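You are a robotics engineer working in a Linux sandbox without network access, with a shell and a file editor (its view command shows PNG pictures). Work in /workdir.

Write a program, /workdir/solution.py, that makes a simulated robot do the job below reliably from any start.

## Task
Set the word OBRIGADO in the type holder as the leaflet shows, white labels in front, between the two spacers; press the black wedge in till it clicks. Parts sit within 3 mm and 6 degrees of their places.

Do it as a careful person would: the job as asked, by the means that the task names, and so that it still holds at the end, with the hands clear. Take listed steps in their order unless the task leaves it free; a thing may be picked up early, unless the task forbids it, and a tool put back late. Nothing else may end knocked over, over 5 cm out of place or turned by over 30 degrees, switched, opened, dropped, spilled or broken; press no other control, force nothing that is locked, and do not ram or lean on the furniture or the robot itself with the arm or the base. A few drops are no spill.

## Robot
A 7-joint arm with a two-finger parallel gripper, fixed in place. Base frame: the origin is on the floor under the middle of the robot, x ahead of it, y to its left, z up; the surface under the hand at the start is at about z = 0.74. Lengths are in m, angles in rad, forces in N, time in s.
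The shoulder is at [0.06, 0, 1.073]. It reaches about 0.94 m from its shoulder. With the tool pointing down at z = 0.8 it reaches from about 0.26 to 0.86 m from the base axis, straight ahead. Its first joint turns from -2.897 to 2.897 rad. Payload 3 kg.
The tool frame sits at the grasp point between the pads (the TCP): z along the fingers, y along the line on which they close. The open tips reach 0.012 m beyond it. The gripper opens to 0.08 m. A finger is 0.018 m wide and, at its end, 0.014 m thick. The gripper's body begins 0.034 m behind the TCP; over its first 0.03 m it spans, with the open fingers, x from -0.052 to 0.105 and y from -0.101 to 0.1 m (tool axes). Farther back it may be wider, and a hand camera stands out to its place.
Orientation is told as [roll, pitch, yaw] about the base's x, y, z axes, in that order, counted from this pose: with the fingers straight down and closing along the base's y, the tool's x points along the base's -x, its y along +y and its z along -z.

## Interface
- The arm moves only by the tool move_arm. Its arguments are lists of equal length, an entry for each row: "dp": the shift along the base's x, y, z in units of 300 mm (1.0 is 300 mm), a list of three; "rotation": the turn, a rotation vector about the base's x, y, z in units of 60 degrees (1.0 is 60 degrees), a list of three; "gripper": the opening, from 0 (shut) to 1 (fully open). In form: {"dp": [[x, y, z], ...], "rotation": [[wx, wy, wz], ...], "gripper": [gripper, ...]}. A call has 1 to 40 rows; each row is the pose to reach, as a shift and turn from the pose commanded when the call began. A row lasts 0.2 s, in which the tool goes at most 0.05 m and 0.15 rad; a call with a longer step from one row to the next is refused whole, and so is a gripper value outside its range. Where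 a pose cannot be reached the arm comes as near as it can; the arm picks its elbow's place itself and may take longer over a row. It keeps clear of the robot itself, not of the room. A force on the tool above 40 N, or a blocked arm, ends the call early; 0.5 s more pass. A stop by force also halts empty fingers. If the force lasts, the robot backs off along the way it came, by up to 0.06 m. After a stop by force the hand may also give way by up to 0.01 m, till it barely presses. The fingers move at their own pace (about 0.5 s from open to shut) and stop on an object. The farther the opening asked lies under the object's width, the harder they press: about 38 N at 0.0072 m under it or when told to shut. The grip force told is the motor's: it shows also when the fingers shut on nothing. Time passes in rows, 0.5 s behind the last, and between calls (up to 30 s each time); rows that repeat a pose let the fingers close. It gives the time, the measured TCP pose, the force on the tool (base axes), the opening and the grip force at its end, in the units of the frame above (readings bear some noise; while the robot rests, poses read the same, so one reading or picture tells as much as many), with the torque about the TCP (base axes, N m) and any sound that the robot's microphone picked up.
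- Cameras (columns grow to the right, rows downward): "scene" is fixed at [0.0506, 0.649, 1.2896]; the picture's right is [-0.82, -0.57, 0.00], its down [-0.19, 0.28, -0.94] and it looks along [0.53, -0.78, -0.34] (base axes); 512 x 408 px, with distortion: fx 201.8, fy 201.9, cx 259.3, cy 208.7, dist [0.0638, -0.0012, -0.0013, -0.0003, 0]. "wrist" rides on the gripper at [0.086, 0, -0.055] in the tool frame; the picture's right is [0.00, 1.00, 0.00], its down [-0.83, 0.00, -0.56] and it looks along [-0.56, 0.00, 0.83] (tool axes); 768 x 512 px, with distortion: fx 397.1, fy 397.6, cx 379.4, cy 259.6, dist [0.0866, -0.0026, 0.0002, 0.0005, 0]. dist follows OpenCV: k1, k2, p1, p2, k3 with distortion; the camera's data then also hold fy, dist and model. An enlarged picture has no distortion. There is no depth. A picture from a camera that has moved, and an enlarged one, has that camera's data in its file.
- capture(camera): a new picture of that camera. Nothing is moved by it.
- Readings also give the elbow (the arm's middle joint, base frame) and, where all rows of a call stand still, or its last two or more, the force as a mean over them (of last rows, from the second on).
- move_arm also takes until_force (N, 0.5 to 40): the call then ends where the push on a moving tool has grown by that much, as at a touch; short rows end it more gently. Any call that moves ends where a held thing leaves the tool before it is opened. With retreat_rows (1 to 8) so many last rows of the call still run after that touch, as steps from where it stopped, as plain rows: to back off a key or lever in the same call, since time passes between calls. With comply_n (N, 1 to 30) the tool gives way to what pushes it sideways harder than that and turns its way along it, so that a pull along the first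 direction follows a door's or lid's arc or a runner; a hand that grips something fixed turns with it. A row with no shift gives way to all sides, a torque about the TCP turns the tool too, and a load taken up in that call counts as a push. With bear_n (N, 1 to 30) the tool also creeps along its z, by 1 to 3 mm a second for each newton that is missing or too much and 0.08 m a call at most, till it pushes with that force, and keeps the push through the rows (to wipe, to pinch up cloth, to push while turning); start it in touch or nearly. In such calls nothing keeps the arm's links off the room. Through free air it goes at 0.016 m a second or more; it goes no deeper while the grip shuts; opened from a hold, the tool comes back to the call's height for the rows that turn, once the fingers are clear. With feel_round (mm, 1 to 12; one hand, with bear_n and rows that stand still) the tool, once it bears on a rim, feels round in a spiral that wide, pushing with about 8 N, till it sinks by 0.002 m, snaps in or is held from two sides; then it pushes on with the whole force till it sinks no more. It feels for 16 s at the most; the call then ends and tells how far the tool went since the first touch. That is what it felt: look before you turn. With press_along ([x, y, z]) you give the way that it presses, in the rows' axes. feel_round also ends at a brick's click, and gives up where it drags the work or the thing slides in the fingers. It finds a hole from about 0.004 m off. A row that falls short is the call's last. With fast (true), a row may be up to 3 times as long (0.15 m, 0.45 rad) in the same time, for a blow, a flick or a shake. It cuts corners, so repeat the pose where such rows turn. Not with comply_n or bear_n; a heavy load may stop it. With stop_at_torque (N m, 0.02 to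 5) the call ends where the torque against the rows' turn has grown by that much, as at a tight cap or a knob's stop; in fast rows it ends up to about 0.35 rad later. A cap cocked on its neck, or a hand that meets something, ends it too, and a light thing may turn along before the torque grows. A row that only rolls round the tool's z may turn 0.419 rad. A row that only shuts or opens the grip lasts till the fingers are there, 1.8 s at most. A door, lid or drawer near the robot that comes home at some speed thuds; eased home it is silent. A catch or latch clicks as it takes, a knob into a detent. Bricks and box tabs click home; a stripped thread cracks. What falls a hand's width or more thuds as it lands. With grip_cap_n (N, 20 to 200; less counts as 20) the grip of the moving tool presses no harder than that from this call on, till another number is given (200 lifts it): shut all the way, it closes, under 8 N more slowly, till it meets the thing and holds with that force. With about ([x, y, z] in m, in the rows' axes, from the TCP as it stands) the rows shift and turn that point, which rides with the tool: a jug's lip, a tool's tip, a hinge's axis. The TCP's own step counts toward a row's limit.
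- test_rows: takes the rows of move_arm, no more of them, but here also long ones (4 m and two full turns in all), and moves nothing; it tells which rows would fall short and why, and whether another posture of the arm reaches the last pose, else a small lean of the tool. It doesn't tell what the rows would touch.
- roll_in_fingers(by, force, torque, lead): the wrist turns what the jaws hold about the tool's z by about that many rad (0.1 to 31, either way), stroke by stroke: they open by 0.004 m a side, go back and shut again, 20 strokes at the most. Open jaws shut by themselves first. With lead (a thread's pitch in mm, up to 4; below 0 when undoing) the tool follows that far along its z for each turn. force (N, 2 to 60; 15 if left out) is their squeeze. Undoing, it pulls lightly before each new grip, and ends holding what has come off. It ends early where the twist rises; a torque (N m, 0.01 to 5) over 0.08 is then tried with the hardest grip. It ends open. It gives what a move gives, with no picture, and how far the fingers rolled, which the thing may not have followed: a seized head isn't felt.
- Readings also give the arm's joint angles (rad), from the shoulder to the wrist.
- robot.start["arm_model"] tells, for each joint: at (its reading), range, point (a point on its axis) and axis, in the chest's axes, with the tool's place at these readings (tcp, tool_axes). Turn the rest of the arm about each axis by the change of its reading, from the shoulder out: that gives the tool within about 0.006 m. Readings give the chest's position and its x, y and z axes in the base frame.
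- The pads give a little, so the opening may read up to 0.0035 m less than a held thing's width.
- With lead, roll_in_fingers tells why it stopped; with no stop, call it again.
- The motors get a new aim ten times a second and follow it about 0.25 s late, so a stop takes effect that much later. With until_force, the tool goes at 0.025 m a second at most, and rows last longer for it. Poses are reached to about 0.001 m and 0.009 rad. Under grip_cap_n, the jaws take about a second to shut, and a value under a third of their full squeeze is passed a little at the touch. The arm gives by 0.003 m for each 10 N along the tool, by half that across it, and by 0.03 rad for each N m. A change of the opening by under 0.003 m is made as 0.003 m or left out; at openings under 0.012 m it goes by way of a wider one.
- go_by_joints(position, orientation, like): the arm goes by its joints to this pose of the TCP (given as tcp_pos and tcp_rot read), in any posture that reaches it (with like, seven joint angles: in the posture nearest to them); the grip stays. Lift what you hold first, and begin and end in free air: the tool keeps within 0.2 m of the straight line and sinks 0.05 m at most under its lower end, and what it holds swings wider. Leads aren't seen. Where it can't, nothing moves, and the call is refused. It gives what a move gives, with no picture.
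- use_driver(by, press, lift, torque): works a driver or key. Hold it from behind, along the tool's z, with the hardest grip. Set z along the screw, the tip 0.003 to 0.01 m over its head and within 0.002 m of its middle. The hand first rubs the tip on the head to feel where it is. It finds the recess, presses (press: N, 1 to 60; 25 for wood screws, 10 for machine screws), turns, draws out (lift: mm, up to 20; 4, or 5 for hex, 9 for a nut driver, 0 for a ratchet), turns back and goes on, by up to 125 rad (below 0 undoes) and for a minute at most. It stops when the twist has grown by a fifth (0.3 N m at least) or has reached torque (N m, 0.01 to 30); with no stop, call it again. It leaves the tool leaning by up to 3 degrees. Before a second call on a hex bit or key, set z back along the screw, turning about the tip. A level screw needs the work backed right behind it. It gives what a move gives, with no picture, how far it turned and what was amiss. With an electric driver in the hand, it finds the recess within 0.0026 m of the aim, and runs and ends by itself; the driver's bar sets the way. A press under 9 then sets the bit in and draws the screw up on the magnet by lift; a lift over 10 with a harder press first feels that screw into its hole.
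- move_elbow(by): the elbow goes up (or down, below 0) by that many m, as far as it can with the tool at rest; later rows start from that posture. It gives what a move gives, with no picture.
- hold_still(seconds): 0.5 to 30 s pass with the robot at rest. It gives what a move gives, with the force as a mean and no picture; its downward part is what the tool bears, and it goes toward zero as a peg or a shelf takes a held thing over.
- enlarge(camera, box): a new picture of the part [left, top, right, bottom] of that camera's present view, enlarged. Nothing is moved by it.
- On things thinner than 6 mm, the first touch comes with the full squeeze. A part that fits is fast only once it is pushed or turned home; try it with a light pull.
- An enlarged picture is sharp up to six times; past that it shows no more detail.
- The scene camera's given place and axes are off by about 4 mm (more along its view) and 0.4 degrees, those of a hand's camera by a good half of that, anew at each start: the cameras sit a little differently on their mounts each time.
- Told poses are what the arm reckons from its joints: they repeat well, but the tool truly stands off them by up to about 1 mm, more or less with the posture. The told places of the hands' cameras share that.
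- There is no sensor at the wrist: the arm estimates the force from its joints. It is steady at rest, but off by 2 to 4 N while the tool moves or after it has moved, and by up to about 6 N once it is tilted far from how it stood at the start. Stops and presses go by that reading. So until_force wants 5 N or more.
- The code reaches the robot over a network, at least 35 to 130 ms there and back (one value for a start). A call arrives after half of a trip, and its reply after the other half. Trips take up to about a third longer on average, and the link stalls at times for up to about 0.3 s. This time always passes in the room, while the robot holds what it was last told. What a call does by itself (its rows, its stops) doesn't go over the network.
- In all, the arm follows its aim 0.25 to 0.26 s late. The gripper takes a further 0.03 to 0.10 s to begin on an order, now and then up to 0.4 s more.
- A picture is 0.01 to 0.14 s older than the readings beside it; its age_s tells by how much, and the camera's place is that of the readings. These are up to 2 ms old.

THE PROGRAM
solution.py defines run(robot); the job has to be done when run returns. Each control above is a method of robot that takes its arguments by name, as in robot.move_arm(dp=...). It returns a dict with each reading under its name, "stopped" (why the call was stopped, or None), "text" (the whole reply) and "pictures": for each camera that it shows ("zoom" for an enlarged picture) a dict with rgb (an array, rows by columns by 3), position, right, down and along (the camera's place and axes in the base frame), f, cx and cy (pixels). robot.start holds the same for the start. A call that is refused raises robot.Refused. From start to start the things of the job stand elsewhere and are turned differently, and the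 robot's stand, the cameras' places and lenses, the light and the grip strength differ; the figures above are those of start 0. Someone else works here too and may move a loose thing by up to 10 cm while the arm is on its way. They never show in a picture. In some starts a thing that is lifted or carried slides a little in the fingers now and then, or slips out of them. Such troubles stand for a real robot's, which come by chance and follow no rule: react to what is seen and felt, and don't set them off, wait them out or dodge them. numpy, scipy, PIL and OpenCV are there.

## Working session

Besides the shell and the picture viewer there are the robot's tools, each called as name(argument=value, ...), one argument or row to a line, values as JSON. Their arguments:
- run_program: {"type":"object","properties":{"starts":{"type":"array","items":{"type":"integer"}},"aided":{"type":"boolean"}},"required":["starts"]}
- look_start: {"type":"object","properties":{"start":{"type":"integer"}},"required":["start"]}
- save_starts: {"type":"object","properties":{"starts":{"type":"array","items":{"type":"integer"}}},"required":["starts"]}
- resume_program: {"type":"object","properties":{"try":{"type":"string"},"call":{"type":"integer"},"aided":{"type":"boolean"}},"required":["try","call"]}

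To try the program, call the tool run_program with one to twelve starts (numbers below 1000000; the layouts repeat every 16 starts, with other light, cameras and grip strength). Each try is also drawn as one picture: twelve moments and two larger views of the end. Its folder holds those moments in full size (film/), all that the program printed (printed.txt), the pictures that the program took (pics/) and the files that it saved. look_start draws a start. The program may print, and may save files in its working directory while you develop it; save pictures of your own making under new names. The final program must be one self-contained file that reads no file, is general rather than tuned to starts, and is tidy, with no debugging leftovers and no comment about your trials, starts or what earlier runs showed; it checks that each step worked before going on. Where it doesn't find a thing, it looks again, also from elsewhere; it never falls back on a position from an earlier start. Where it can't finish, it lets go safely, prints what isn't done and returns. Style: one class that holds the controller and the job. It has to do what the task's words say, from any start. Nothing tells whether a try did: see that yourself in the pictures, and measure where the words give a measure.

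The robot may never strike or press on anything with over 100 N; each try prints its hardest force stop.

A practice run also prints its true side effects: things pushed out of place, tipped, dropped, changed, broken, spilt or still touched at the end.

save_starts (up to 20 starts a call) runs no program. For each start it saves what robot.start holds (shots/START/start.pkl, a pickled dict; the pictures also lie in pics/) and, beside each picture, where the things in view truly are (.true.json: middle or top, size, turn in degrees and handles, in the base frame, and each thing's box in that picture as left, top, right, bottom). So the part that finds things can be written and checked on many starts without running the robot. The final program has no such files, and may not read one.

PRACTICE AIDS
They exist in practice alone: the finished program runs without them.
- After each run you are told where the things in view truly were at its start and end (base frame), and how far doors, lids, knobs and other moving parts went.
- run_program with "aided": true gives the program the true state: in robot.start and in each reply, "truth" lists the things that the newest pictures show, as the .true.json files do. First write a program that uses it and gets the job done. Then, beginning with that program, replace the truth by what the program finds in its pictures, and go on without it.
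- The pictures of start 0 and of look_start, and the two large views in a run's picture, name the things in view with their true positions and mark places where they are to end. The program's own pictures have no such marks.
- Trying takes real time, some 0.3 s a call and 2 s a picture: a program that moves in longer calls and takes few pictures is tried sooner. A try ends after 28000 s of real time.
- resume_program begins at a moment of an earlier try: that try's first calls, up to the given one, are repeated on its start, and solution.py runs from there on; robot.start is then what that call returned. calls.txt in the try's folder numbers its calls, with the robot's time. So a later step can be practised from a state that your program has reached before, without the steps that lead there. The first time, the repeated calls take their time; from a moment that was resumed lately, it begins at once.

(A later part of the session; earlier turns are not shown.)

```bash
cd /workdir && sed -n 1,480p dev/p2.py
```

```text
class TypeSetter:
    """The controller and the job."""

    def __init__(self, robot):
        self.robot = robot
        self.reading = robot.start
        self.opening = min(0.08, robot.start["grip_width"])
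        self.aim = self.pose()
        self.mount = np.zeros(6)            # shift and turn of the hand camera
        self.table = TABLE_GUESS
        self.holder = None
        self.fixtures = []                  # boxes round the table, the holder and the leaflet
        self.things = []                    # loose parts and racks, as last seen
        self.overview = []                  # the views of the last survey
        self.seeds = {}                     # its spots that might be parts, by kind
        self.row = []                       # the parts that sit in the slot
        self.slot_y = 0.0                   # the middle of the slot, from where parts went in
        self.barred = []                    # tool poses at which a grasp has failed
        self.held = None
        self.clicked = False

    # ------------------------------------------------------------ moving

    def pose(self):
        return tool_pose(np.array(self.reading["tcp_pos"], float), tool_axes(self.reading["tcp_rot"]))

    def rows(self, poses):
        """Poses as rows of move_arm; a turn goes the way round that its yaw says."""
        turns = [Rotation.from_matrix(tool_axes(pose[3:]) @ tool_axes(self.aim[3:]).T).as_rotvec() for pose in poses]
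        turns = [t - 2 * np.pi * unit(t) if t[2] * (pose - self.aim)[5] < -1 else t for t, pose in zip(turns, poses)]
        return dict(dp=[((pose - self.aim)[:3] / 0.3).tolist() for pose in poses],
                    rotation=[(t / np.radians(60)).tolist() for t in turns],
                    gripper=[self.opening / 0.08] * len(poses))

    def command(self, poses, **options):
        """One call of move_arm; tells whether it ran to its end."""
        self.reading = self.robot.move_arm(**self.rows(poses), **options)
        arrived = not self.reading["stopped"] and "out of reach" not in self.reading["text"]
        self.aim = poses[-1] if arrived else self.pose()
        self.clicked |= any(word in str(self.reading.get("heard")) for word in ("snap", "click"))
        if self.held and self.reading["grip_width"] < 0.004:
            self.held = None
            raise Mishap("it slipped out of the fingers")
        return arrived

    def move(self, *waypoints, speed=0.2, rest=0, **options):
        """Goes through these poses, easing in and out; tells whether it arrived."""
        poses = [self.aim]
        for goal, pace in zip(waypoints, np.broadcast_to(speed, len(waypoints))):
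            leg = goal - poses[-1]
            count = int(max(np.linalg.norm(leg[:3]) / (0.2 * pace), np.abs(leg[3:]).sum() / 0.135)) + 1
            poses += list(np.linspace(poses[-1], goal, count + 1)[1:])
        if pace > 0.03 and len(poses) > 2:
            poses.insert(1, (2 * poses[0] + poses[1]) / 3)
            poses.insert(-1, (poses[-2] + 2 * poses[-1]) / 3)
        poses = np.array(poses[1:] + poses[-1:] * rest)
        return all(self.command(chunk, **options) for chunk in np.array_split(poses, -(-len(poses) // 20)))

    def feel(self, goal):
        """Goes slowly toward a pose, creeping at the end; tells whether it was stopped twice at one place."""
        for attempt in range(5):
            start, way = self.aim, goal - self.aim
            creep = min(1, 0.016 / (np.linalg.norm(way[:3]) + 1e-9))
            if self.move(goal - creep * way, goal, speed=(0.02, 0.008), until_force=TOUCH):
                return False
            if attempt and np.linalg.norm((self.aim - start)[:3]) < 0.001:
                break
        return True

    def feel_round(self):
        """Lets the held part, which bears on the rim, feel round till it sinks into the slot."""
        self.command([self.aim] * 2, bear_n=9, feel_round=3)
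        self.aim = self.pose()

    def grip(self, opening):
        self.opening = opening
        self.move(self.aim)
        return self.reading["grip_width"]

    def rise(self, height):
        """Goes straight up till the tool is that high above the table."""
        if self.aim[2] < self.table + height:
            self.move(shifted(self.aim, (self.table + height - self.aim[2]) * Z), speed=0.12)

    def is_free(self, pose, opening, boxes):
        in_range = YAW_RANGE[0] <= pose[5] - heading(pose) <= YAW_RANGE[1]
        return in_range and (not boxes or clearance(hand_boxes(pose, opening), boxes) > 0)

    def travel(self, goal, speed=0.22):
        """Goes to a pose in free air, drawing back and up on the way where the leaflet calls for it."""
        for back in (0, 0.03, 0.06, 0.1):
            ends = [shifted(p, back * (Z / 2 - np.r_[unit(p[:2]), 0])) for p in (self.aim, goal)]
            way = np.linspace(*ends, 12)
            if not self.fixtures or all(clearance(hand_boxes(p, self.opening), self.fixtures) > 0 for p in way):
                break
        if not self.move(*(ends if back else []), goal, speed=speed, rest=1) and self.reading["stopped"]:
            raise Mishap("the arm was stopped on its way")

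    def can_reach(self, *poses):
        path = np.vstack([np.linspace(a, b, 5)[1:] for a, b in zip((self.aim, *poses), poses)])
        return "every row is in reach" in self.robot.test_rows(**self.rows(path))["text"]

    # ------------------------------------------------------------ looking

    def look(self, target=None, span=None):
        """A picture from the hand; with a target, an enlarged one that spans so much (m) round it."""
        pose = self.pose()
        if target is None:
            picture = self.robot.capture(camera="wrist")["pictures"]["wrist"]
        else:
            camera = self.robot.start["pictures"]["wrist"]
            size = np.array(camera["rgb"].shape[1::-1])
            ray = tool_axes(pose[3:]).T @ (target - pose[:3]) - CAMERA_AT
            depth = ray @ CAMERA_ALONG
            flat = np.array([ray[1], ray @ np.cross(CAMERA_ALONG, Y)]) / depth
            pixel = flat * (1 + camera["dist"][0] * flat @ flat) * camera["f"] + (camera["cx"], camera["cy"])
            extent = size * np.clip(span / depth * camera["f"] / size[1], 1 / 6, 0.9)
            corner = np.clip(pixel - extent / 2, 0, size - extent)
            picture = self.robot.enlarge(camera="wrist", box=[int(v) for v in np.r_[corner, corner + extent]])["pictures"]["zoom"]
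        return mount_view(make_view(picture, hand_boxes(pose, self.reading["grip_width"])[:4]), self.mount)

    @staticmethod
    def viewpoint(target, distance, yaw, pitch=0.0):
        """The tool pose from which the camera looks at a target, drawn in to where the arm reaches."""
        axes = tool_axes([0, pitch, yaw])
        position = target - axes @ (CAMERA_AT + distance * CAMERA_ALONG)
        wrist = (position - WRIST * axes[:, 2]) * (1, 1, 0)
        return tool_pose(position - unit(wrist) * max(0, np.linalg.norm(wrist) - WRIST_REACH), axes)

    def on_bench(self, points):
        """Turns points that are given along and across the holder, and above the table, into the base frame."""
        return self.holder.centre + (points - RIM_HEIGHT * Z) @ self.holder.axes.T

    def off_bench(self, points):
        return (points - self.holder.centre) @ self.holder.axes + RIM_HEIGHT * Z

    def ahead(self):
        """The tool's yaw at which the camera faces the front of the holder."""
        return heading(self.holder.axes[:, 1])

    def search_holder(self):
        """Looks where the mat shows in the first pictures, then all round."""
        first = mat_bearing(self.robot.start["pictures"].values(), self.table)
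        first = heading(self.aim) if first is None else first
        self.opening = 0.08
        self.rise(0.29)
        for offset, radius in product((0, 0.6, -0.6, 1.2, -1.2, 1.9, -1.9), (0.48, 0.42)):
            bearing = np.clip(first + offset, -2.5, 2.5)
            swing = np.linspace(heading(self.aim), bearing, 2 + int(abs(bearing - heading(self.aim)) / 0.4))[1:]
            self.move(*(np.array([radius * np.cos(b), radius * np.sin(b), self.table + 0.29, 0, 0, b]) for b in swing), rest=1)
            rim = find_holder(self.look(), self.table + RIM_HEIGHT)
            if rim and rim.score > 0.12 and self.measure_holder(rim):
                return
        raise GiveUp("the type holder was not found")

    def measure_holder(self, rim):
        """Fits the holder's pose and the camera's mounting to the rim, seen from several sides."""
        state = np.r_[np.zeros(6), rim.centre, heading(rim.axes[:, 0])]
        marks = corners(box([0, 0, 0], np.eye(3), [*RIM, 0]))[::2]
        sightings = []

        def misses(s):
            points = s[6:9] + marks @ turn(s[9] * Z).T
            return np.concatenate([(project(mount_view(view, s[:6]), points) - seen).ravel() for view, seen in sightings])

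        def cost(s):
            return np.r_[misses(s) / 0.5, s[:6] / np.repeat([0.003, 0.005], 3), (s[8] - self.table - RIM_HEIGHT) / 0.02]

        for side, pitch, distance, along in ((0, 0.1, 0.27, 0), (0, 0.1, 0.26, -0.09), (0, 0.1, 0.26, 0.09), (0, 0.45, 0.21, 0),
                                             (-1.1, 0, 0.22, 0), (0.6, -0.1, 0.2, 0), (1.57, 0, 0.2, 0), (2.4, 0.1, 0.22, 0)):
            axes = turn(state[9] * Z)
            self.travel(self.viewpoint(state[6:9] + along * axes[:, 0], distance, state[9] + np.pi / 2 + side, pitch))
            view = mount_view(self.look(), state[:6])
            fit = fit_rim(view, state[6:9], axes)
            if fit.score > 0.1:
                sightings.append((view, project(view, fit.centre + marks @ fit.axes.T)))
                state = least_squares(cost, state, loss="cauchy", x_scale=1e-3).x
            elif not sightings:
                return False
        if len(sightings) < 5 or np.median(np.abs(misses(state))) > 1:
            return False
        self.mount, self.table = state[:6], state[8] - RIM_HEIGHT
        self.holder = box(state[6:9], turn(state[9] * Z), [*RIM, 0])
        self.fixtures = [box(self.on_bench(np.array(centre)), self.holder.axes, size) for centre, size in (
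            ((0, 0, -0.05), (3, 3, 0.102)), ((0, 0, 0), (*RIM, 2 * RIM_HEIGHT + 0.002)),
            ((0, 0, 0), (0.212, 0.054, 0.018)), ((0, 0.065, 0), (0.028, 0.1, 0.066)))]
        return True

    def survey(self, shift=0.0):
        """Looks over the whole bench and notes the leaflet, the racks and the loose parts."""
        self.rise(0.08)
        self.opening = 0.08
        self.overview = []
        for x, y in ((-0.2, -0.09), (0, -0.09), (0.2, -0.09), (0.2, 0.14), (0, 0.14), (-0.2, 0.14)):
            self.travel(self.viewpoint(self.on_bench(np.array([x + shift, y - abs(shift) / 2, 0])), 0.31, self.ahead() + 3 * shift, 0.3))
            self.overview.append(self.look())
        for view, part in product(self.overview, self.row):
            cv2.fillConvexPoly(view.rgb, silhouette(view, part, 0.002), BLANK)
        foot = self.note_leaflet()
        points = self.on_bench(BENCH + 0.022 * Z)
        rgb, seen = mosaic(self.overview, points)
        self.seeds = {kind: points[blobs(likeness(rgb, kind), seen & (BENCH[..., 1] < foot - 0.012), count)]
                      for kind, count in (("letter", 40), ("spacer", 12), ("wedge", 12))}
        self.things = self.strays()
        glyphs = [read_glyph(view, seed, self.table + RACK_FLOOR + LETTER_HEIGHT)
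                  for seed in self.seeds["letter"] for view in steepest(self.overview, seed)]
        for letter in sorted(glyphs, key=lambda g: -g.match):
            if letter.match > 0.79 and self.is_new(letter.centre):
                self.things.append(letter)
        self.note_racks()
        for name in sorted(set(ROW)):
            missing = ROW.count(name) - sum(t.name == name for t in self.things + self.row)
            if missing > 0:
                self.things += self.rough_fits(name)[:missing]

    def note_leaflet(self):
        """Takes the leaflet, from its white foot on, as an obstacle; gives the foot's distance behind the holder."""
        rgb, _ = mosaic(self.overview, self.on_bench(BENCH))
        white = cv2.morphologyEx(np.uint8((likeness(rgb, "spacer") > 0.3) & (BENCH[..., 1] > 0.1)), cv2.MORPH_OPEN, np.ones((3, 25)))
        columns = np.flatnonzero(white.any(0))
        if len(columns) < 60:
            return BENCH[-1, 0, 1]
        x, y = BENCH[white.argmax(0)[columns], columns, :2].T
        slope, foot = least_squares(lambda line: line[0] * x + line[1] - y, [0, np.median(y)], loss="cauchy", f_scale=0.002).x
        axes = self.holder.axes @ turn(np.arctan(slope) * Z) @ turn(-LEAFLET_LEAN * X)
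        self.fixtures[4:] = [box(self.on_bench((foot - 0.012) * Y) + axes @ (0, 0.05, 0.15), axes, (1.2, 0.1, 0.4))]
        return foot

    def note_racks(self):
        """Finds the racks that the letters stand in."""
        fits = []
        for letter in self.things[len(self.strays()):]:
            views = [edge_view(view, letter.centre, 0.3, 0.001) for view in steepest(self.overview, letter.centre, 2)]
            axes = np.repeat([letter.axes, letter.axes @ turn(np.pi / 2 * Z)], len(RACK_PLACES), 0)
            centres = np.r_[letter.centre[:2], self.table + RACK[2] / 2] - np.array([a[:, :2] @ p for a, p in zip(axes, RACK_PLACES * 2)])
            fits += refine(views, RACK_SHAPE, centres, axes, (0.002, 0.002, 0, 0, 0, 0.04), (0, 0, 0, 0, 1, 1, 1))[:1]
        for rack in sorted(fits, key=lambda fit: -fit.score):
            if rack.quality > 0.05 and all(apart(rack.centre, t.centre) > 0.1 for t in self.things if t.name == "rack"):
                self.things.append(rack)

    def strays(self):
        """The parts in or over the slot that do not belong to the row, from the arrow's end on."""
        slot = box(self.holder.centre, self.holder.axes, (*SLOT, 0.04))
        parts = [t for t in self.things if t.name != "rack" and clearance([t], [slot]) < 0]
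        return sorted(parts, key=lambda t: -self.off_bench(t.centre)[0])

    def is_new(self, point):
        return all(apart(point, t.centre) > 0.014 for t in self.things + self.row if t.name != "rack")

    def floors(self, point):
        """The heights on which a part may rest at a point."""
        x, y, _ = self.off_bench(point)
        at_holder = abs(x) < 0.12 and abs(y) < 0.04
        return self.table + np.arange(0, RIM_HEIGHT + 0.001 if at_holder else RACK_FLOOR + 0.001, RACK_FLOOR)

    def is_borne(self, part):
        """Whether a part lies on the table, on a rack or on the holder."""
        on_holder = np.all(np.abs(self.off_bench(part.centre)[:2]) < np.array(RIM) / 2 + 0.003)
        return on_holder or corners(part)[:, 2].min() < self.table + RACK[2] + 0.005

    def rough_fits(self, name):
        """The places in the last survey that this part fits, apart from known things; best first."""
        seeds = [seed for seed in self.seeds.get(name, self.seeds["letter"]) if self.is_new(seed)]
        fits = [fit_part([edge_view(view, seed, 0.08, 0.0005) for view in steepest(self.overview, seed)],
                         SHAPES[name], seed, self.floors(seed))[0] for seed in seeds[:6]]
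        return sorted((fit for fit in fits if fit.quality > 0 and self.is_new(fit.centre) and self.is_borne(fit)),
                      key=lambda fit: max(0, abs(self.off_bench(fit.centre)[0]) - 0.28) - fit.quality)

    def inspect(self, name, near):
        """Measures a part from close by, from as many sides as it takes to be sure; None if it is not there."""
        self.rise(0.08)
        self.opening = 0.08
        pictures, views, best = [], [], None
        for side in (0, 1.57, 3.0, -1.4):
            pose = self.viewpoint(near, 0.2, self.ahead() + side)
            if not self.is_free(pose, self.opening, self.fixtures):
                continue
            self.travel(pose)
            pictures.append(self.look(near, 0.08))
            views.append(edge_view(pictures[-1], near, 0.08, 0.00027))
            if len(views) > 1:
                fits = fit_part(views, SHAPES[name], near, self.floors(near))
                best = fits[0]
                rival = next(f for f in fits if min(angle_between(f.axes, e.axes) for e in equivalents(best)) > 0.6)
                if best.quality > 0.12 and best.score - rival.score > 0.012:
                    break
        if best is None or best.quality < 0.08 or any(apart(best.centre, p.centre) < 0.008 for p in self.row):
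            return None
        if not any(has_its_colour(picture, best) for picture in pictures):
            return None
        if upper_face(best)[1][2] > np.cos(0.08):
            best.axes = levelled(best)
        if name in FONT and best.axes[2, 2] > 0.99:
            glyphs = [read_glyph(picture, best.centre, best.centre[2] + LETTER_HEIGHT / 2) for picture in pictures]
            if max(glyphs, key=lambda g: g.match).name != name:
                return None
        return best

    def measure(self, spot):
        """Measures a known part anew; forgets it, and gives None, where it is not there."""
        part = self.inspect(spot.name, spot.centre)
        self.forget(spot)
        if part:
            self.forget(part)
            self.things.insert(0, part)
        return part

    def forget(self, part):
        self.things = [t for t in self.things if t.name == "rack" or np.linalg.norm(t.centre - part.centre) > 0.008]

    def candidates(self, name):
        """Spots where a part may be: where it was last seen, then what new surveys from other places show."""
        yield from [t for t in self.things if t.name == name][:1]
        for shift in (0.0, 0.07, -0.07):
            self.survey(shift)
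            yield from [t for t in self.things if t.name == name]
            yield from self.rough_fits(name)[:2]

    def find(self, name):
        for spot in self.candidates(name):
            part = self.measure(spot)
            if part:
                return part
        raise GiveUp(f"no loose {name} was found")

    def still_there(self, part):
        """Checks from right above that a part has not been moved since it was measured."""
        view = edge_view(self.look(part.centre, 0.07), part.centre, 0.07, 0.00027)
        fit = refine([view], SHAPES[part.name], part.centre[None], part.axes[None], (0.0008, 0.0008, 0, 0, 0, 0.03))[0]
        return fit.quality > 0.03 and apart(fit.centre, part.centre) < 0.002

    def check_row(self):
        """Looks at the row from the front, and counts only the parts up to the first that does not sit right."""
        self.rise(0.08)
        self.opening = 0.08
        doubtful = list(range(len(self.row)))
        for side in (0, 0.4, -0.4):
            first, last = self.row[doubtful[0]].centre, self.row[doubtful[-1]].centre
            self.travel(self.viewpoint((first + last) / 2, 0.2, self.ahead() + side))
            view = self.look((first + last) / 2, 0.06 + apart(first, last) / 2)
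            doubtful = [k for k in doubtful if not sits_right(view, self.row[k])]
            if not doubtful:
                return
        self.row, self.things = self.row[:doubtful[0]], self.things + self.row[doubtful[0]:]
        raise Mishap(f"the {ROW[doubtful[0]]} does not sit right in the slot")

    # ------------------------------------------------------------ planning

    def obstacles(self, part):
        return self.fixtures + [box(t.centre, t.axes, t.size + 0.003) for t in self.things + self.row if t is not part]

    def row_end(self):
        return self.off_bench(self.row[-1].centre)[0] + self.row[-1].size[0] / 2 if self.row else -SLOT[0] / 2

    def seat(self, part, gap=0.0):
        """A part as it would sit in the slot, this far from the end of the row."""
        centre = np.array([self.row_end() + gap + part.size[0] / 2, self.slot_y, RIM_HEIGHT - SLOT_DEPTH + part.size[2] / 2])
        return box(self.on_bench(centre), self.holder.axes, part.size, part.name)

    @staticmethod
    def grasp(part, across, pitch, offset):
        """A grasp that closes along this axis of a part, leans by pitch from its upper face and lies off its middle."""
        down = -upper_face(part)[1]
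        axes = turn(pitch * across) @ np.column_stack([np.cross(across, down), across, down])
        return Record(part=part, pose=tool_pose(part.centre + offset, axes), width=np.abs(across @ part.axes) @ part.size, goals=[])

    def setting_grasps(self, part):
        """Grasps by front and back that leave an upright part's foot and its side toward the row free."""
        for p in equivalents(part):
            if p.axes[2, 2] > 0.999:
                offset = (max(0, 0.0105 - p.size[0] / 2), 0, max(0.0225, p.size[2] - 0.001) - p.size[2] / 2)
                yield self.grasp(p, -p.axes[:, 1], 0, p.axes @ offset)

    def flipping_grasps(self, part):
        """Leaning grasps from which a swing of the wrist brings a part onto its foot, or from its head onto its back."""
        k, up = upper_face(part)
        for p in equivalents(part):
            if all(other.axes[2, 2] < 0.5 for other in equivalents(part)):
                foot, length = (-p.axes[:, 2], p.size[2]) if k != 2 else (p.axes[:, 1], p.size[1])
                offset = foot * (length / 2 - max(0.021, length - 0.003)) + up * (max(0.0165, p.size[k] - 0.004) - p.size[k] / 2)
                grasp = self.grasp(p, np.cross(foot, up), FLIP_PITCHES[0], offset)
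                grasp.goals = [np.r_[grasp.pose[:2], self.table + max(0.021, length - 0.003) + 0.002, 0, FLIP_PITCHES[1], grasp.pose[5]]]
                yield grasp

    def shifting_grasps(self, part):
        """Any grasps from above; the deepest, most upright and most central first."""
        k, up = upper_face(part)
        for pitch, aside, above, j, sign in product((0, 0.25, -0.25, 0.5, -0.5), (0, 0.003, -0.003, 0.006, -0.006),
                                                    (0, 0.003, 0.006), {0, 1, 2} - {k}, (1, -1)):
            offset = up * (part.size[k] / 2 + above) + aside * part.axes[:, 3 - j - k]
            yield self.grasp(part, sign * part.axes[:, j], pitch, offset)

    def has_room(self, grasp, obstacles):
        """Whether the hand fits round a part; notes how wide it may open there."""
        for play in (0.014, 0.007):
            grasp.opening = grasp.width + play
            if all(self.is_free(shifted(grasp.pose, height * Z), grasp.opening, obstacles) for height in (0, 0.02)):
                return True
        return False

    def advances(self, part, obstacles):
        """The grasps that set a part into the slot, or stand it up where it lies on the open table."""
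        yield from (grasp for grasp in self.setting_grasps(part) if self.has_room(grasp, obstacles))
        if corners(part)[:, 2].min() < self.table + 0.004 and upper_face(part)[1][2] > 0.999 and np.hypot(*part.centre[:2]) < 0.62:
            for grasp in self.flipping_grasps(part):
                room = box(np.r_[part.centre[:2], self.table + 0.03], part.axes, [0.05] * 3)
                if (FLIP_YAWS[0] < grasp.pose[5] - heading(grasp.pose) < FLIP_YAWS[1] and self.has_room(grasp, obstacles)
                        and self.is_free(grasp.goals[0], grasp.opening, obstacles) and clearance([room], obstacles[1:]) > 0):
                    yield grasp

    def free_places(self, part, obstacles):
        """The part on open spots of the table, turned so that it can be taken on from there."""
        k, _ = upper_face(part)
        for y, x in product((-0.14, -0.18, -0.22), (0, 0.07, -0.07, 0.14, -0.14)):
            centre = self.on_bench(np.array([x, y, part.size[k] / 2]))
            if np.hypot(*centre[:2]) > 0.36 and clearance([box(centre, np.eye(3), [0.08] * 3)], obstacles[1:]) > 0:
                level = levelled(part)
                for quarter in range(4):
                    yaw = heading(centre) - heading(level[:, k - 1]) + quarter * np.pi / 2
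                    place = box(centre, turn(yaw * Z) @ level, part.size, part.name)
                    if any(FLIP_YAWS[0] < g.pose[5] - heading(g.pose) < FLIP_YAWS[1] for g in self.advances(place, obstacles)):
                        yield place

    def drop_offs(self, grasp, places, obstacles):
        """The tool poses that put a grasped part on these places."""
        goals = [carried(grasp.pose, grasp.part, place) for place in places]
        return [goal for goal in goals if self.is_free(shifted(goal, 0.002 * Z), grasp.opening, obstacles)]

    def is_feasible(self, grasp):
        tried = any(np.all(np.abs(grasp.pose - pose) < np.repeat([0.002, 0.1], 3)) for pose in self.barred)
        return not tried and self.can_reach(shifted(grasp.pose, 0.05 * Z), grasp.pose, *grasp.goals[:1])

    def plan(self, part, aside):
        """The next grasp of a part: with no goals it sets it in the slot, else it puts it down at one of those tool poses."""
        obstacles = self.obstacles(part)
        for grasp in sorted([] if aside else self.advances(part, obstacles), key=lambda g: abs(g.pose[5] - self.ahead() - np.pi / 2)):
            if self.is_feasible(grasp):
                return grasp
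        places = list(self.free_places(part, obstacles))
        for grasp in self.shifting_grasps(part):
            if self.has_room(grasp, obstacles):
                grasp.goals = self.drop_offs(grasp, places, obstacles)
                if grasp.goals and self.is_feasible(grasp):
                    return grasp
        raise GiveUp(f"the {part.name} lies where the hand cannot take it")

    # ------------------------------------------------------------ handling

    def pick(self, grasp):
        """Closes the fingers on a part."""
        part = grasp.part
        self.travel(shifted(grasp.pose, 0.05 * Z))
        if not self.still_there(part):
            raise Mishap("it is no longer where it was seen")
        self.barred.append(grasp.pose)
        self.grip(grasp.opening)
        if self.feel(grasp.pose):
            if self.pose()[2] > grasp.pose[2] + 0.002:
                raise Mishap("the hand met something on its way down")
            self.move(shifted(self.aim, 0.002 * Z))
        grasp.pose = self.pose()
        if not -0.0035 < self.grip(0.0) - grasp.width < 0.001:
            self.grip(grasp.opening)
            raise Mishap("the fingers did not close on it squarely")
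        self.barred.pop()
        self.forget(part)
        self.held, grasp.reach = grasp, grasp.pose[2] - corners(part)[:, 2].min()

    def carry(self, goal):
        """Lifts the held part over everything else and brings it over a tool pose."""
        height = CARRY_HEIGHT + self.held.reach
        self.rise(height)
        self.travel(np.r_[goal[:2], self.table + height, goal[3:]], speed=0.15)

    def let_go(self):
        opening, self.held = self.held.width + 0.010, None
        self.grip(opening)
        self.rise(0.09)

    def put_down(self, goals):
```

```bash
cd /workdir && sed -n 480,600p dev/p2.py; echo -------; sed -n 215,252p dev/p1.py
```

```text
    def put_down(self, goals):
        """Sets the held part on the table, at the first of these tool poses where nothing is in the way."""
        grasp = self.held
        for goal in goals:
            self.carry(goal)
            self.feel(shifted(goal, -0.008 * Z))
            if self.pose()[2] < goal[2] + 0.01:
                break
        rotation = tool_axes(self.aim[3:]) @ tool_axes(grasp.pose[3:]).T
        centre = self.pose()[:3] + rotation @ (grasp.part.centre - grasp.pose[:3])
        self.things.insert(0, box(centre, rotation @ grasp.part.axes, grasp.part.size, grasp.part.name))
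        self.let_go()

    def enter_slot(self):
        """Lowers the held part into the slot beside the row, and feels for the slot where it meets the rim."""
        grasp = self.held
        room = SLOT[0] / 2 - self.row_end() - grasp.part.size[0]
        for gap in (0.0035, 0.0065, 0.005):
            goal = carried(grasp.pose, grasp.part, self.seat(grasp.part, min(gap, gap / 3 + room / 4)))
            self.carry(goal)
            self.feel(shifted(goal, -0.004 * Z))
            first = self.aim[2] - goal[2]
            if 0.003 < first < 2 * SLOT_DEPTH:
                self.feel_round()
            height = self.aim[2] - goal[2]
            if height < max(0.0055, first - 0.005):
                self.slot_y += 0.5 * (self.aim - goal)[:3] @ self.holder.axes[:, 1]
                self.move(np.r_[self.aim[:3] + 0.0007 * Z, goal[3:]])
                return
        raise Mishap("it would not go into the slot")

    def seat_part(self):
        """Slides the held part along the slot up to the row and leaves it there."""
        along = self.holder.axes[:, 0]
        self.feel(shifted(self.aim, -0.014 * along))
        self.move(shifted(self.aim, 0.0005 * along))
        self.row.append(self.seat(self.held.part, 0.0001))
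        self.let_go()

    def press_wedge(self):
        """Pushes the wedge down, first in the grip and then with the closed fingertips, till it clicks."""
        wedge = self.seat(self.held.part, (SLOT[0] / 2 - self.row_end() - self.held.part.size[0]) / 2)
        self.clicked = False
        self.push(14)
        self.let_go()
        self.grip(0.0)
        self.travel(tool_pose(wedge.centre + (wedge.size[2] / 2 + TIP + 0.02) * Z, tool_axes(self.aim[3:])))
        self.feel(shifted(self.aim, -0.024 * Z))
        self.push(38)
        self.rise(0.09)
        self.row.append(wedge)

    def push(self, limit):
        """Presses down in small steps till a click is heard or the force reaches the limit."""
        for _ in range(25):
            if self.clicked or self.reading["ft_force"][2] > limit or not self.move(shifted(self.aim, -0.001 * Z), speed=0.02):
                return

    # ------------------------------------------------------------ the job

    def advance(self):
        """Takes a part one step on: out of the way, to a free spot, onto its foot or into the slot."""
        strays = self.strays()
        part = self.measure(strays[0]) if strays else self.find(ROW[len(self.row)])
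        if not part:
            raise Mishap("a part is not where it was left")
        grasp = self.plan(part, aside=bool(self.strays()))
        self.pick(grasp)
        if grasp.goals:
            self.put_down(grasp.goals)
            return
        self.enter_slot()
        if part.name == "wedge":
            self.press_wedge()
        else:
            self.seat_part()
        self.check_row()

    def free_hand(self):
        """Puts down whatever is held, on an open spot of the table or where it came from, and draws the hand up."""
        if self.held:
            obstacles = self.obstacles(None)
            self.put_down(self.drop_offs(self.held, self.free_places(self.held.part, obstacles), obstacles) + [self.held.pose])
        self.rise(0.09)

    def fill_row(self):
        """Goes on part by part; after each mishap it frees the hand and looks over the bench again."""
        upset, best, tries = True, 0, 0
        while len(self.row) < len(ROW):
            best, tries = (len(self.row), 1) if len(self.row) > best else (best, tries + 1)
            if tries > MOST_TRIES + 2 * (best - len(self.row)):
                raise GiveUp("too much went wrong")
            try:
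                if upset:
                    self.free_hand()
                    self.survey()
                self.advance()
                upset = False
            except Mishap as mishap:
                print(f"Part {len(self.row) + 1}: {mishap}.")
                upset = True

    def run(self):
        try:
            self.search_holder()
            self.fill_row()
            print("The word is set and the wedge is in.")
        except (GiveUp, Mishap, self.robot.Refused) as error:
            print(f"Not done: {error}. Still to set: {', '.join(ROW[len(self.row):])}.")
            with suppress(Mishap, self.robot.Refused):
                self.free_hand()
        self.rise(0.25)


def run(robot):
    TypeSetter(robot).run()
-------
    stations = np.linspace(0, run[-1], 2 * max(1, round(run[-1] / spacing)) + 1)[1::2]
    before, after = (np.stack([np.interp(stations + k * spacing, run, c) for c in line.T], -1) for k in (-0.25, 0.25))
    return (before + after) / 2, unit(after - before)


def make_shape(name, size, lines, spacing=0.0015):
    """An edge model from (corners, normal, normal) lines; a line shows when one of its two faces does."""
    traced = [trace(np.array(line[0], float), spacing) for line in lines]
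    normals = [np.tile(line[1:], (len(points), 1, 1)) for line, (points, _) in zip(lines, traced)]
    points, tangents, normals = (np.concatenate(c, dtype=np.float32) for c in (*zip(*traced), normals))
    return Record(name=name, size=np.array(size), points=points, tangents=tangents, normals=normals, spacing=spacing)


def rectangle(width, low, high):
    return [(-width / 2, low), (width / 2, low), (width / 2, high), (-width / 2, high)]


def outline(ring, normal):
    return [([ring[k - 1], ring[k]], normal, normal) for k in range(len(ring))]


def prism(profile, depth=DEPTH - 2 * BEVEL):
    """The edges of an (x, z) profile, given anticlockwise, that is drawn out along y."""
    ring, half = np.array([(x, 0, z) for x, z in profile]), depth / 2 * Y
    sides = unit(np.cross(Y, np.roll(ring, -1, axis=0) - ring))
    return ([([p - half, p + half], sides[k - 1], sides[k]) for k, p in enumerate(ring)]
            + [([ring[k - 1] + s * half, p + s * half], sides[k - 1], s * Y) for k, p in enumerate(ring) for s in (-1, 1)])


def letter_shape(letter):
    width, top = FONT[letter][0] / 1000, LETTER_HEIGHT / 2
    contours = cv2.findContours(draw_glyph(letter), cv2.RETR_LIST, cv2.CHAIN_APPROX_NONE)[0]
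    return make_shape(letter, (width, DEPTH, LETTER_HEIGHT), prism(rectangle(width - BEVEL, BEVEL - top, top - RELIEF))
                      + [([(x, y, top) for x, y in (contour[:, 0] - 120) / 10000], Z, Z) for contour in contours]
                      + outline([(x, -DEPTH / 2, z) for x, z in rectangle(*LABEL)], -Y))


GLYPH_BANK = glyph_bank()
```

```bash
cd /workdir && cat dev/mk.sh dev/h_log.py dev/h_drop.py dev/lg.sh dev/sim.py dev/ed.py; cat dev/off.py; nproc; free -g | head -2
```

```text
cd /workdir; cat dev/p1.py dev/p2.py > dev/core.py; cat dev/core.py "$@" > solution.py; python -m py_compile solution.py


import pickle, time, traceback, os, builtins
np.set_printoptions(suppress=True, precision=4, linewidth=200)
LOG=open('log.txt','w')
def log(*a): builtins.print(*a,file=LOG,flush=True)
def print(*a):
    log('>>',*a)
    if not str(a[0]).startswith('Part'): builtins.print(*a)
class Tap:
    def __init__(s, robot): s.r=robot; s.start=robot.start; s.Refused=robot.Refused; s.t=0; s.n=0; s.truth={}; s.verbose=False
    def __getattr__(s, n):
        f=getattr(s.r,n)
        def g(**k):
            r=f(**k); s.n+=1; s.t=r.get('time',s.t)
            if r.get('truth'): s.truth=r['truth']
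            if n=='move_arm':
                why=r['stopped'] or ''
                if (why and 'as much as was asked' not in why and 'it sank' not in why) or 'out of reach' in r['text'] or r.get('heard'):
                    log(f'   ! #{s.n}',why[:60],[l[40:150] for l in r['text'].split('\n') if 'out of reach' in l],r.get('heard'),r['tcp_pos'],r['tcp_rot'],r['ft_force'],r['grip_width'])
                elif s.verbose: log(f'     #{s.n}','touch' if why else '',r['tcp_pos'],r['tcp_rot'],r['ft_force'],r['grip_width'])
            if n=='test_rows' and 'every row' not in r['text']: log(f'   ? #{s.n}',r['text'][:150])
            return r
        return g
def desc(p): return 'None' if p is None else f"{p.name} {p.centre.round(4)} yaw {np.degrees(heading(p.axes[:,0] if abs(p.axes[2,0])<.7 else p.axes[:,2])):.0f} up {p.axes[2].round(2)} q {getattr(p,'quality',getattr(p,'match',0)):.2f}"
def spy(name, show):
    f=getattr(TypeSetter,name)
    def g(self,*a,**k):
        t=time.process_time(); r=f(self,*a,**k); t=time.process_time()-t
        log(f'#{self.robot.n} {name} {show(self,r,*a)}'+(f' ({t:.1f}s)' if t>1.5 else ''))
        return r
    setattr(TypeSetter,name,g)
def loud(name,when=lambda s:True):
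    f=getattr(TypeSetter,name)
    def g(self,*a,**k):
        self.robot.verbose=when(self)
        try: return f(self,*a,**k)
        finally: self.robot.verbose=False
    setattr(TypeSetter,name,g)
def true_err(s,p,near):
    if not s.robot.truth: return ''
    c=near if p is None else p.centre
    q=min(s.robot.truth,key=lambda q:np.linalg.norm(q['centre']-c))
    return f" | {q['name']} d {(1000*(c-q['centre'])).round(1)} yaw {q['yaw']} tilt {q['tilt']}"
spy('measure_holder',lambda s,r,*a:f'{r} {s.mount} '+(f'{s.holder.centre} {np.degrees(heading(s.holder.axes[:,0])):.2f}' if r else ''))
spy('note_leaflet',lambda s,r:f'{r:.4f}')
spy('survey',lambda s,r,*a:' '.join(f"{t.name}:{getattr(t,'quality',getattr(t,'match',0)):.2f}"+(str(t.centre[:2].round(3)) if not hasattr(t,'match') else '') for t in s.things))
spy('inspect',lambda s,r,n,p:f'({n}) '*(r is None)+desc(r)+true_err(s,r,p))
spy('plan',lambda s,r,*a:f'{r.pose.round(3)} open {r.opening:.3f} goal {r.goals[0].round(3) if r.goals else None}')
spy('pick',lambda s,r,g:f"w {s.reading['grip_width']} of {g.width:.4f}")
spy('put_down',lambda s,r,g:desc(s.things[0]))
spy('enter_slot',lambda s,r:f"slot_y {1000*s.slot_y:.1f} dz {(1000*(s.pose()-carried(s.held.pose,s.held.part,s.seat(s.held.part)))[:3]@s.holder.axes).round(1)}")
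spy('feel_round',lambda s,r:[l[37:] for l in s.reading['text'].split('\n') if 'the tool went' in l])
spy('push',lambda s,r,l:f"{l} clicked {s.clicked} z {s.pose()[2]:.4f} F {s.reading['ft_force']}")
spy('seat_part',lambda s,r:f"dx {1000*(s.off_bench(s.pose()[:3])-s.off_bench(s.row[-1].centre))[0]-max(0,10.5-500*s.row[-1].size[0]):.2f}")
_refine=refine; LAST=[]
def refine(*a,**k):
    r=_refine(*a,**k); LAST[:]=[r]; return r
_sits=sits_right; ROWLOG=[]
def sits_right(v,p):
    r=_sits(v,p); f=LAST[-1][0]; ROWLOG.append((f.quality,f"{p.name[0]}:{f.quality:.2f}{((f.centre-p.centre)@p.axes*1000)[:2].round(1)}"))
    if not r: log('   doubt',ROWLOG[-1][1])
    return r
def row_fits(s,r):
    o=' '.join(t for q,t in ROWLOG) if len(s.row)>10 else f'{ROWLOG[-1][1]} min {min(ROWLOG)[1]}'
    ROWLOG.clear(); return o
spy('check_row',row_fits)
spy('still_there',lambda s,r,p:f'{r} q {LAST[-1][0].quality:.2f} {((LAST[-1][0].centre-p.centre)*1000).round(1)}')
def run(robot):
    t=TypeSetter(Tap(robot))
    try: t.run()
    finally: pickle.dump({k:v for k,v in vars(t).items() if k in ('mount','table','holder','fixtures','things','row','aim','barred','slot_y')},open('state.pkl','wb'))
    log('cpu',round(time.process_time()))


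RNG=np.random.default_rng(int(time.time()*1000)%100000); DROPPED=set(); P_DROP=0.65
_carry=TypeSetter.carry
def carry(self,goal):
    key=(len(self.row),)
    if key not in DROPPED and RNG.random()<P_DROP:
        DROPPED.add(key); h=CARRY_HEIGHT+self.held.reach
        top=np.r_[self.aim[:2],self.table+h,self.aim[3:]]; end=np.r_[goal[:2],self.table+h,goal[3:]]
        u=RNG.uniform(-0.3,1.05)
        if u<0: self.move(self.aim+(top-self.aim)*(1+u/0.4),speed=0.12)
        else:
            self.move(top,speed=0.12); p=top+(end-top)*min(u,1); d=unit((end-top)[:3]+1e-9)*0.03*(u<0.9)
            self.move(shifted(p,-d*min(1,u*4)),speed=0.15)
            r=self.rows([shifted(self.aim,d*k) for k in (1,2)]); r['gripper']=[0.5,0.5]; self.reading=self.robot.move_arm(**r); self.aim=shifted(self.aim,2*d)
        self.held=None; self.grip(0.04); log('   ! DROP',round(u,2),self.off_bench(self.aim[:3]).round(3))
        raise Mishap('injected drop')
    _carry(self,goal)
TypeSetter.carry=carry
# shows the unusual lines of a run's log with context
for r in "$@"; do echo "== $r"; grep -n -B${B:-1} -A${A:-0} -E '^>>|!|\?|doubt|None \||survey|measure_holder' runs/$r/log.txt | grep -v '^--' | cut -c1-${W:-210}; done
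exec(open('/workdir/dev/off.py').read())
import os,copy
class Fake:
    start=dict(grip_width=0.08,tcp_pos=[0.45,0,1.0],tcp_rot=[0,0,0])
def setter(n):
    f=f'/workdir/data/state{n}.pkl'
    t=TypeSetter(Fake()); t.can_reach=lambda *a:True
    if not os.path.exists(f):
        d=data(n); t.mount=d['mount']; t.table=d['centre'][2]-RIM_HEIGHT
        t.holder=box(d['centre'],turn(d['yaw']*Z),[*RIM,0])
        t.fixtures=[box(t.on_bench(np.array(c)),t.holder.axes,s) for c,s in (((0,0,-0.05),(3,3,0.102)),((0,0,0),(*RIM,2*RIM_HEIGHT+0.002)),((0,0,0),(0.212,0.054,0.018)),((0,0.065,0),(0.028,0.1,0.066)))]
        it=iter([mount_view(view_of(p),t.mount) for p in d['pics'] if p['tag']=='survey'])
        t.rise=t.travel=lambda *a,**k:None; t.look=lambda:next(it)
        t.survey()
        pickle.dump({k:getattr(t,k) for k in ('mount','table','holder','fixtures','things')},open(f,'wb'))
    vars(t).update(pickle.load(open(f,'rb')))
    return t
def step(t,part,log):
    g=t.plan(part,False); t.forget(part)
    if g.goals:
        goal=g.goals[0]; R=tool_axes(goal[3:])@tool_axes(g.pose[3:]).T
        q=box(goal[:3]+R@(part.centre-g.pose[:3]),R@part.axes,part.size,part.name); q.axes=levelled(q); q.centre[2]=t.table+q.size[upper_face(q)[0]]/2
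        t.things.insert(0,q); log.append(f"{part.name[0]}~{np.degrees(g.pose[4]):.0f}/{np.degrees(g.pose[3]):.0f}"); return q
    t.row.append(t.seat(part)); log.append(part.name[0])
def play(t):
    log=[]
    try:
        for name in ROW:
            part=next(p for p in t.things if p.name==name); part.axes=levelled(part)
            for k in range(6):
                part=step(t,part,log)
                if part is None: break
    except GiveUp as e: log.append(f'GIVEUP {e} {t.off_bench(part.centre)} {(t.holder.axes.T@part.axes).round(1).tolist()}')
    return log
import re
class Src:
    def __init__(s,f): s.f=f; s.t=open(f).read()
    def rep(s,a,b):
        assert s.t.count(a)==1,(s.t.count(a),a)
        s.t=s.t.replace(a,b)
    def method(s,name,new):
        m=re.search(r'    def '+name+r'\(.*?(?=\n    def |\n    @|\n    # ---|\n\ndef )',s.t,re.S)
        s.t=s.t[:m.start()]+(new.strip('\n')+'\n' if new.strip() else '')+s.t[m.end()+(0 if new.strip() else 1):]
    def func(s,name,new):
        m=re.search(r'^def '+name+r'\(.*?(?=\n\n\n|\n\n\Z)',s.t,re.S|re.M)
        s.t=s.t[:m.start()]+new.strip('\n')+s.t[m.end()+(0 if new.strip() else 3):]
    def save(s): open(s.f,'w').write(s.t)
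import sys, json, pickle, glob, numpy as np, cv2
from PIL import Image
sys.path.insert(0,'/workdir/dev')
import core
from core import *
np.set_printoptions(suppress=True,precision=4,linewidth=170)
def load_pic(f):
    j=json.load(open(f.replace('.png','.json'))); j['rgb']=np.array(Image.open(f).convert('RGB')); return j
def hand_of(pic,w=0.08):
    A=np.array([pic['right'],pic['down'],pic['along']]).T
    C=np.array([Y,np.cross(CAMERA_ALONG,Y),CAMERA_ALONG]).T
    T=Rotation.from_matrix(A@C.T).as_matrix(); p=np.array(pic['position'])-T@CAMERA_AT
    return hand_boxes(tool_pose(p,T),w)[:4]
def img(view): return (view.rgb*255).clip(0,255).astype(np.uint8).copy()
def draw(im,view,edges,col=(0,255,0),s=1):
    for e in project(view,np.asarray(edges)).reshape(-1,2,2):
        cv2.line(im,tuple((((e[0]+.5)*s-.5)*16).astype(int).tolist()),tuple((((e[1]+.5)*s-.5)*16).astype(int).tolist()),col,1,cv2.LINE_AA,4)
def sheet(ims,cols,name='a',size=None):
    h=max(i.shape[0] for i in ims); w=max(i.shape[1] for i in ims)
    W=np.zeros((h*-(-len(ims)//cols),w*cols,3),np.uint8)
    for k,i in enumerate(ims): W[(k//cols)*h:(k//cols)*h+i.shape[0],(k%cols)*w:(k%cols)*w+i.shape[1]]=i if i.ndim==3 else i[...,None]
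    if size and W.shape[1]>size: W=cv2.resize(W,(size,W.shape[0]*size//W.shape[1]),interpolation=cv2.INTER_AREA)
    Image.fromarray(W).save(f'/workdir/view/{name}.png')
def data(n): return pickle.load(open(f'/workdir/data/{n}.pkl','rb'))
def view_of(p): return make_view(p['pic'],hand_boxes(np.r_[p['pos'],p['rot']],p['w'])[:4])
def draw_shape(im,v,shape,fit,s=1,col=(0,255,0)):
    eye=unit(fit.axes.T@(v.position-fit.centre)); vis=(shape.normals@eye).max(1)>0
    P=fit.centre+shape.points[vis]@fit.axes.T; T=shape.tangents[vis]@fit.axes.T*0.0003
    draw(im,v,np.stack([P-T,P+T],1),col,s=s)
def short(q):
    nm=q['name'].split()[1]; return nm.upper() if len(nm)==1 else nm
2
               total        used        free      shared  buff/cache   available
Mem:               3           0           3           0           0           3
```

```bash
cd /workdir && sed -n 252,285p dev/p1.py; ls runs/025* ; ls runs | tail -15; cat runs/025*/printed.txt | head -40
```

```text
GLYPH_BANK = glyph_bank()
SHAPES = {letter: letter_shape(letter) for letter in FONT}
SHAPES["spacer"] = make_shape("spacer", (0.014, DEPTH, 0.0186), prism(rectangle(0.0138, -0.00915, 0.00915)))
SHAPES["wedge"] = make_shape("wedge", (0.016, DEPTH, 0.032), prism(
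    np.array([(-4.8, -16), (4.8, -16), (7.8, -10.2), (7.8, 15.7), (-7.8, 15.7), (-7.8, -10.2)]) / 1000))
RACK_SHAPE = make_shape("rack", RACK, prism(rectangle(RACK[0], -RACK[2] / 2, RACK_FLOOR - RACK[2] / 2), RACK[1]), 0.004)
RIM_SHAPE = make_shape("rim", (*RIM, 0), [line for w, d in (RIM, SLOT)
                                          for line in outline([(x, y, 0) for x, y in rectangle(w, -d / 2, d / 2)], Z)], 0.002)
QUARTER_TURNS = Rotation.create_group("O").as_matrix().round()
RESTS = np.array([Rotation.align_vectors([Z], [up])[0].as_matrix() for up in (Z, -Z, X, -X, Y, -Y)])


def in_row(shape):
    """The edges of a part that still show when it sits in the slot between others."""
    shown = shape.points[:, 2] > SLOT_DEPTH - shape.size[2] / 2
    normals = shape.normals * (np.abs(shape.normals[..., :1]) < 0.5)
    return Record(name=None, size=shape.size, spacing=shape.spacing,
                  points=shape.points[shown], tangents=shape.tangents[shown], normals=normals[shown])


def equivalents(part):
    """The same part in all the orientations that cannot be told apart."""
    count = {"spacer": 4, "wedge": 2}.get(part.name, 1)
    return [box(part.centre, part.axes * signs, part.size, part.name)
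            for signs in ((1, 1, 1), (-1, -1, 1), (1, -1, -1), (-1, 1, -1))[:count]]


# ---------------------------------------------------------------- pictures

def make_view(picture, hand=()):
    """A picture freed of distortion, with its camera and a mask that leaves the hand out."""
    lens = np.array([[picture["f"], 0, picture["cx"]], [0, picture.get("fy", picture["f"]), picture["cy"]], [0, 0, 1]])
    rgb = np.asarray(picture["rgb"], np.float32) / 255
    valid = np.ones(rgb.shape[:2], np.uint8)
runs/025_start1:
calls.txt
film
film.png
log.txt
pics
printed.txt
solution.py
state.pkl

runs/025_start5:
calls.txt
film
film.png
log.txt
pics
printed.txt
solution.py
state.pkl

runs/025_start6:
calls.txt
film
film.png
log.txt
pics
printed.txt
solution.py
state.pkl

runs/025_start8:
calls.txt
film
film.png
log.txt
pics
printed.txt
solution.py
state.pkl
020_start2
020_start7
021_start2
022_start13
023_start13
024_start10
024_start12
024_start14
024_start15
024_start4
024_start7
025_start1
025_start5
025_start6
025_start8
Not done: the B lies where the hand cannot take it. Still to set: B, R, I, G, A, D, O, spacer, wedge.
Not done: the I lies where the hand cannot take it. Still to set: I, G, A, D, O, spacer, wedge.
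Not done: too much went wrong. Still to set: O, B, R, I, G, A, D, O, spacer, wedge.
The word is set and the wedge is in.
```

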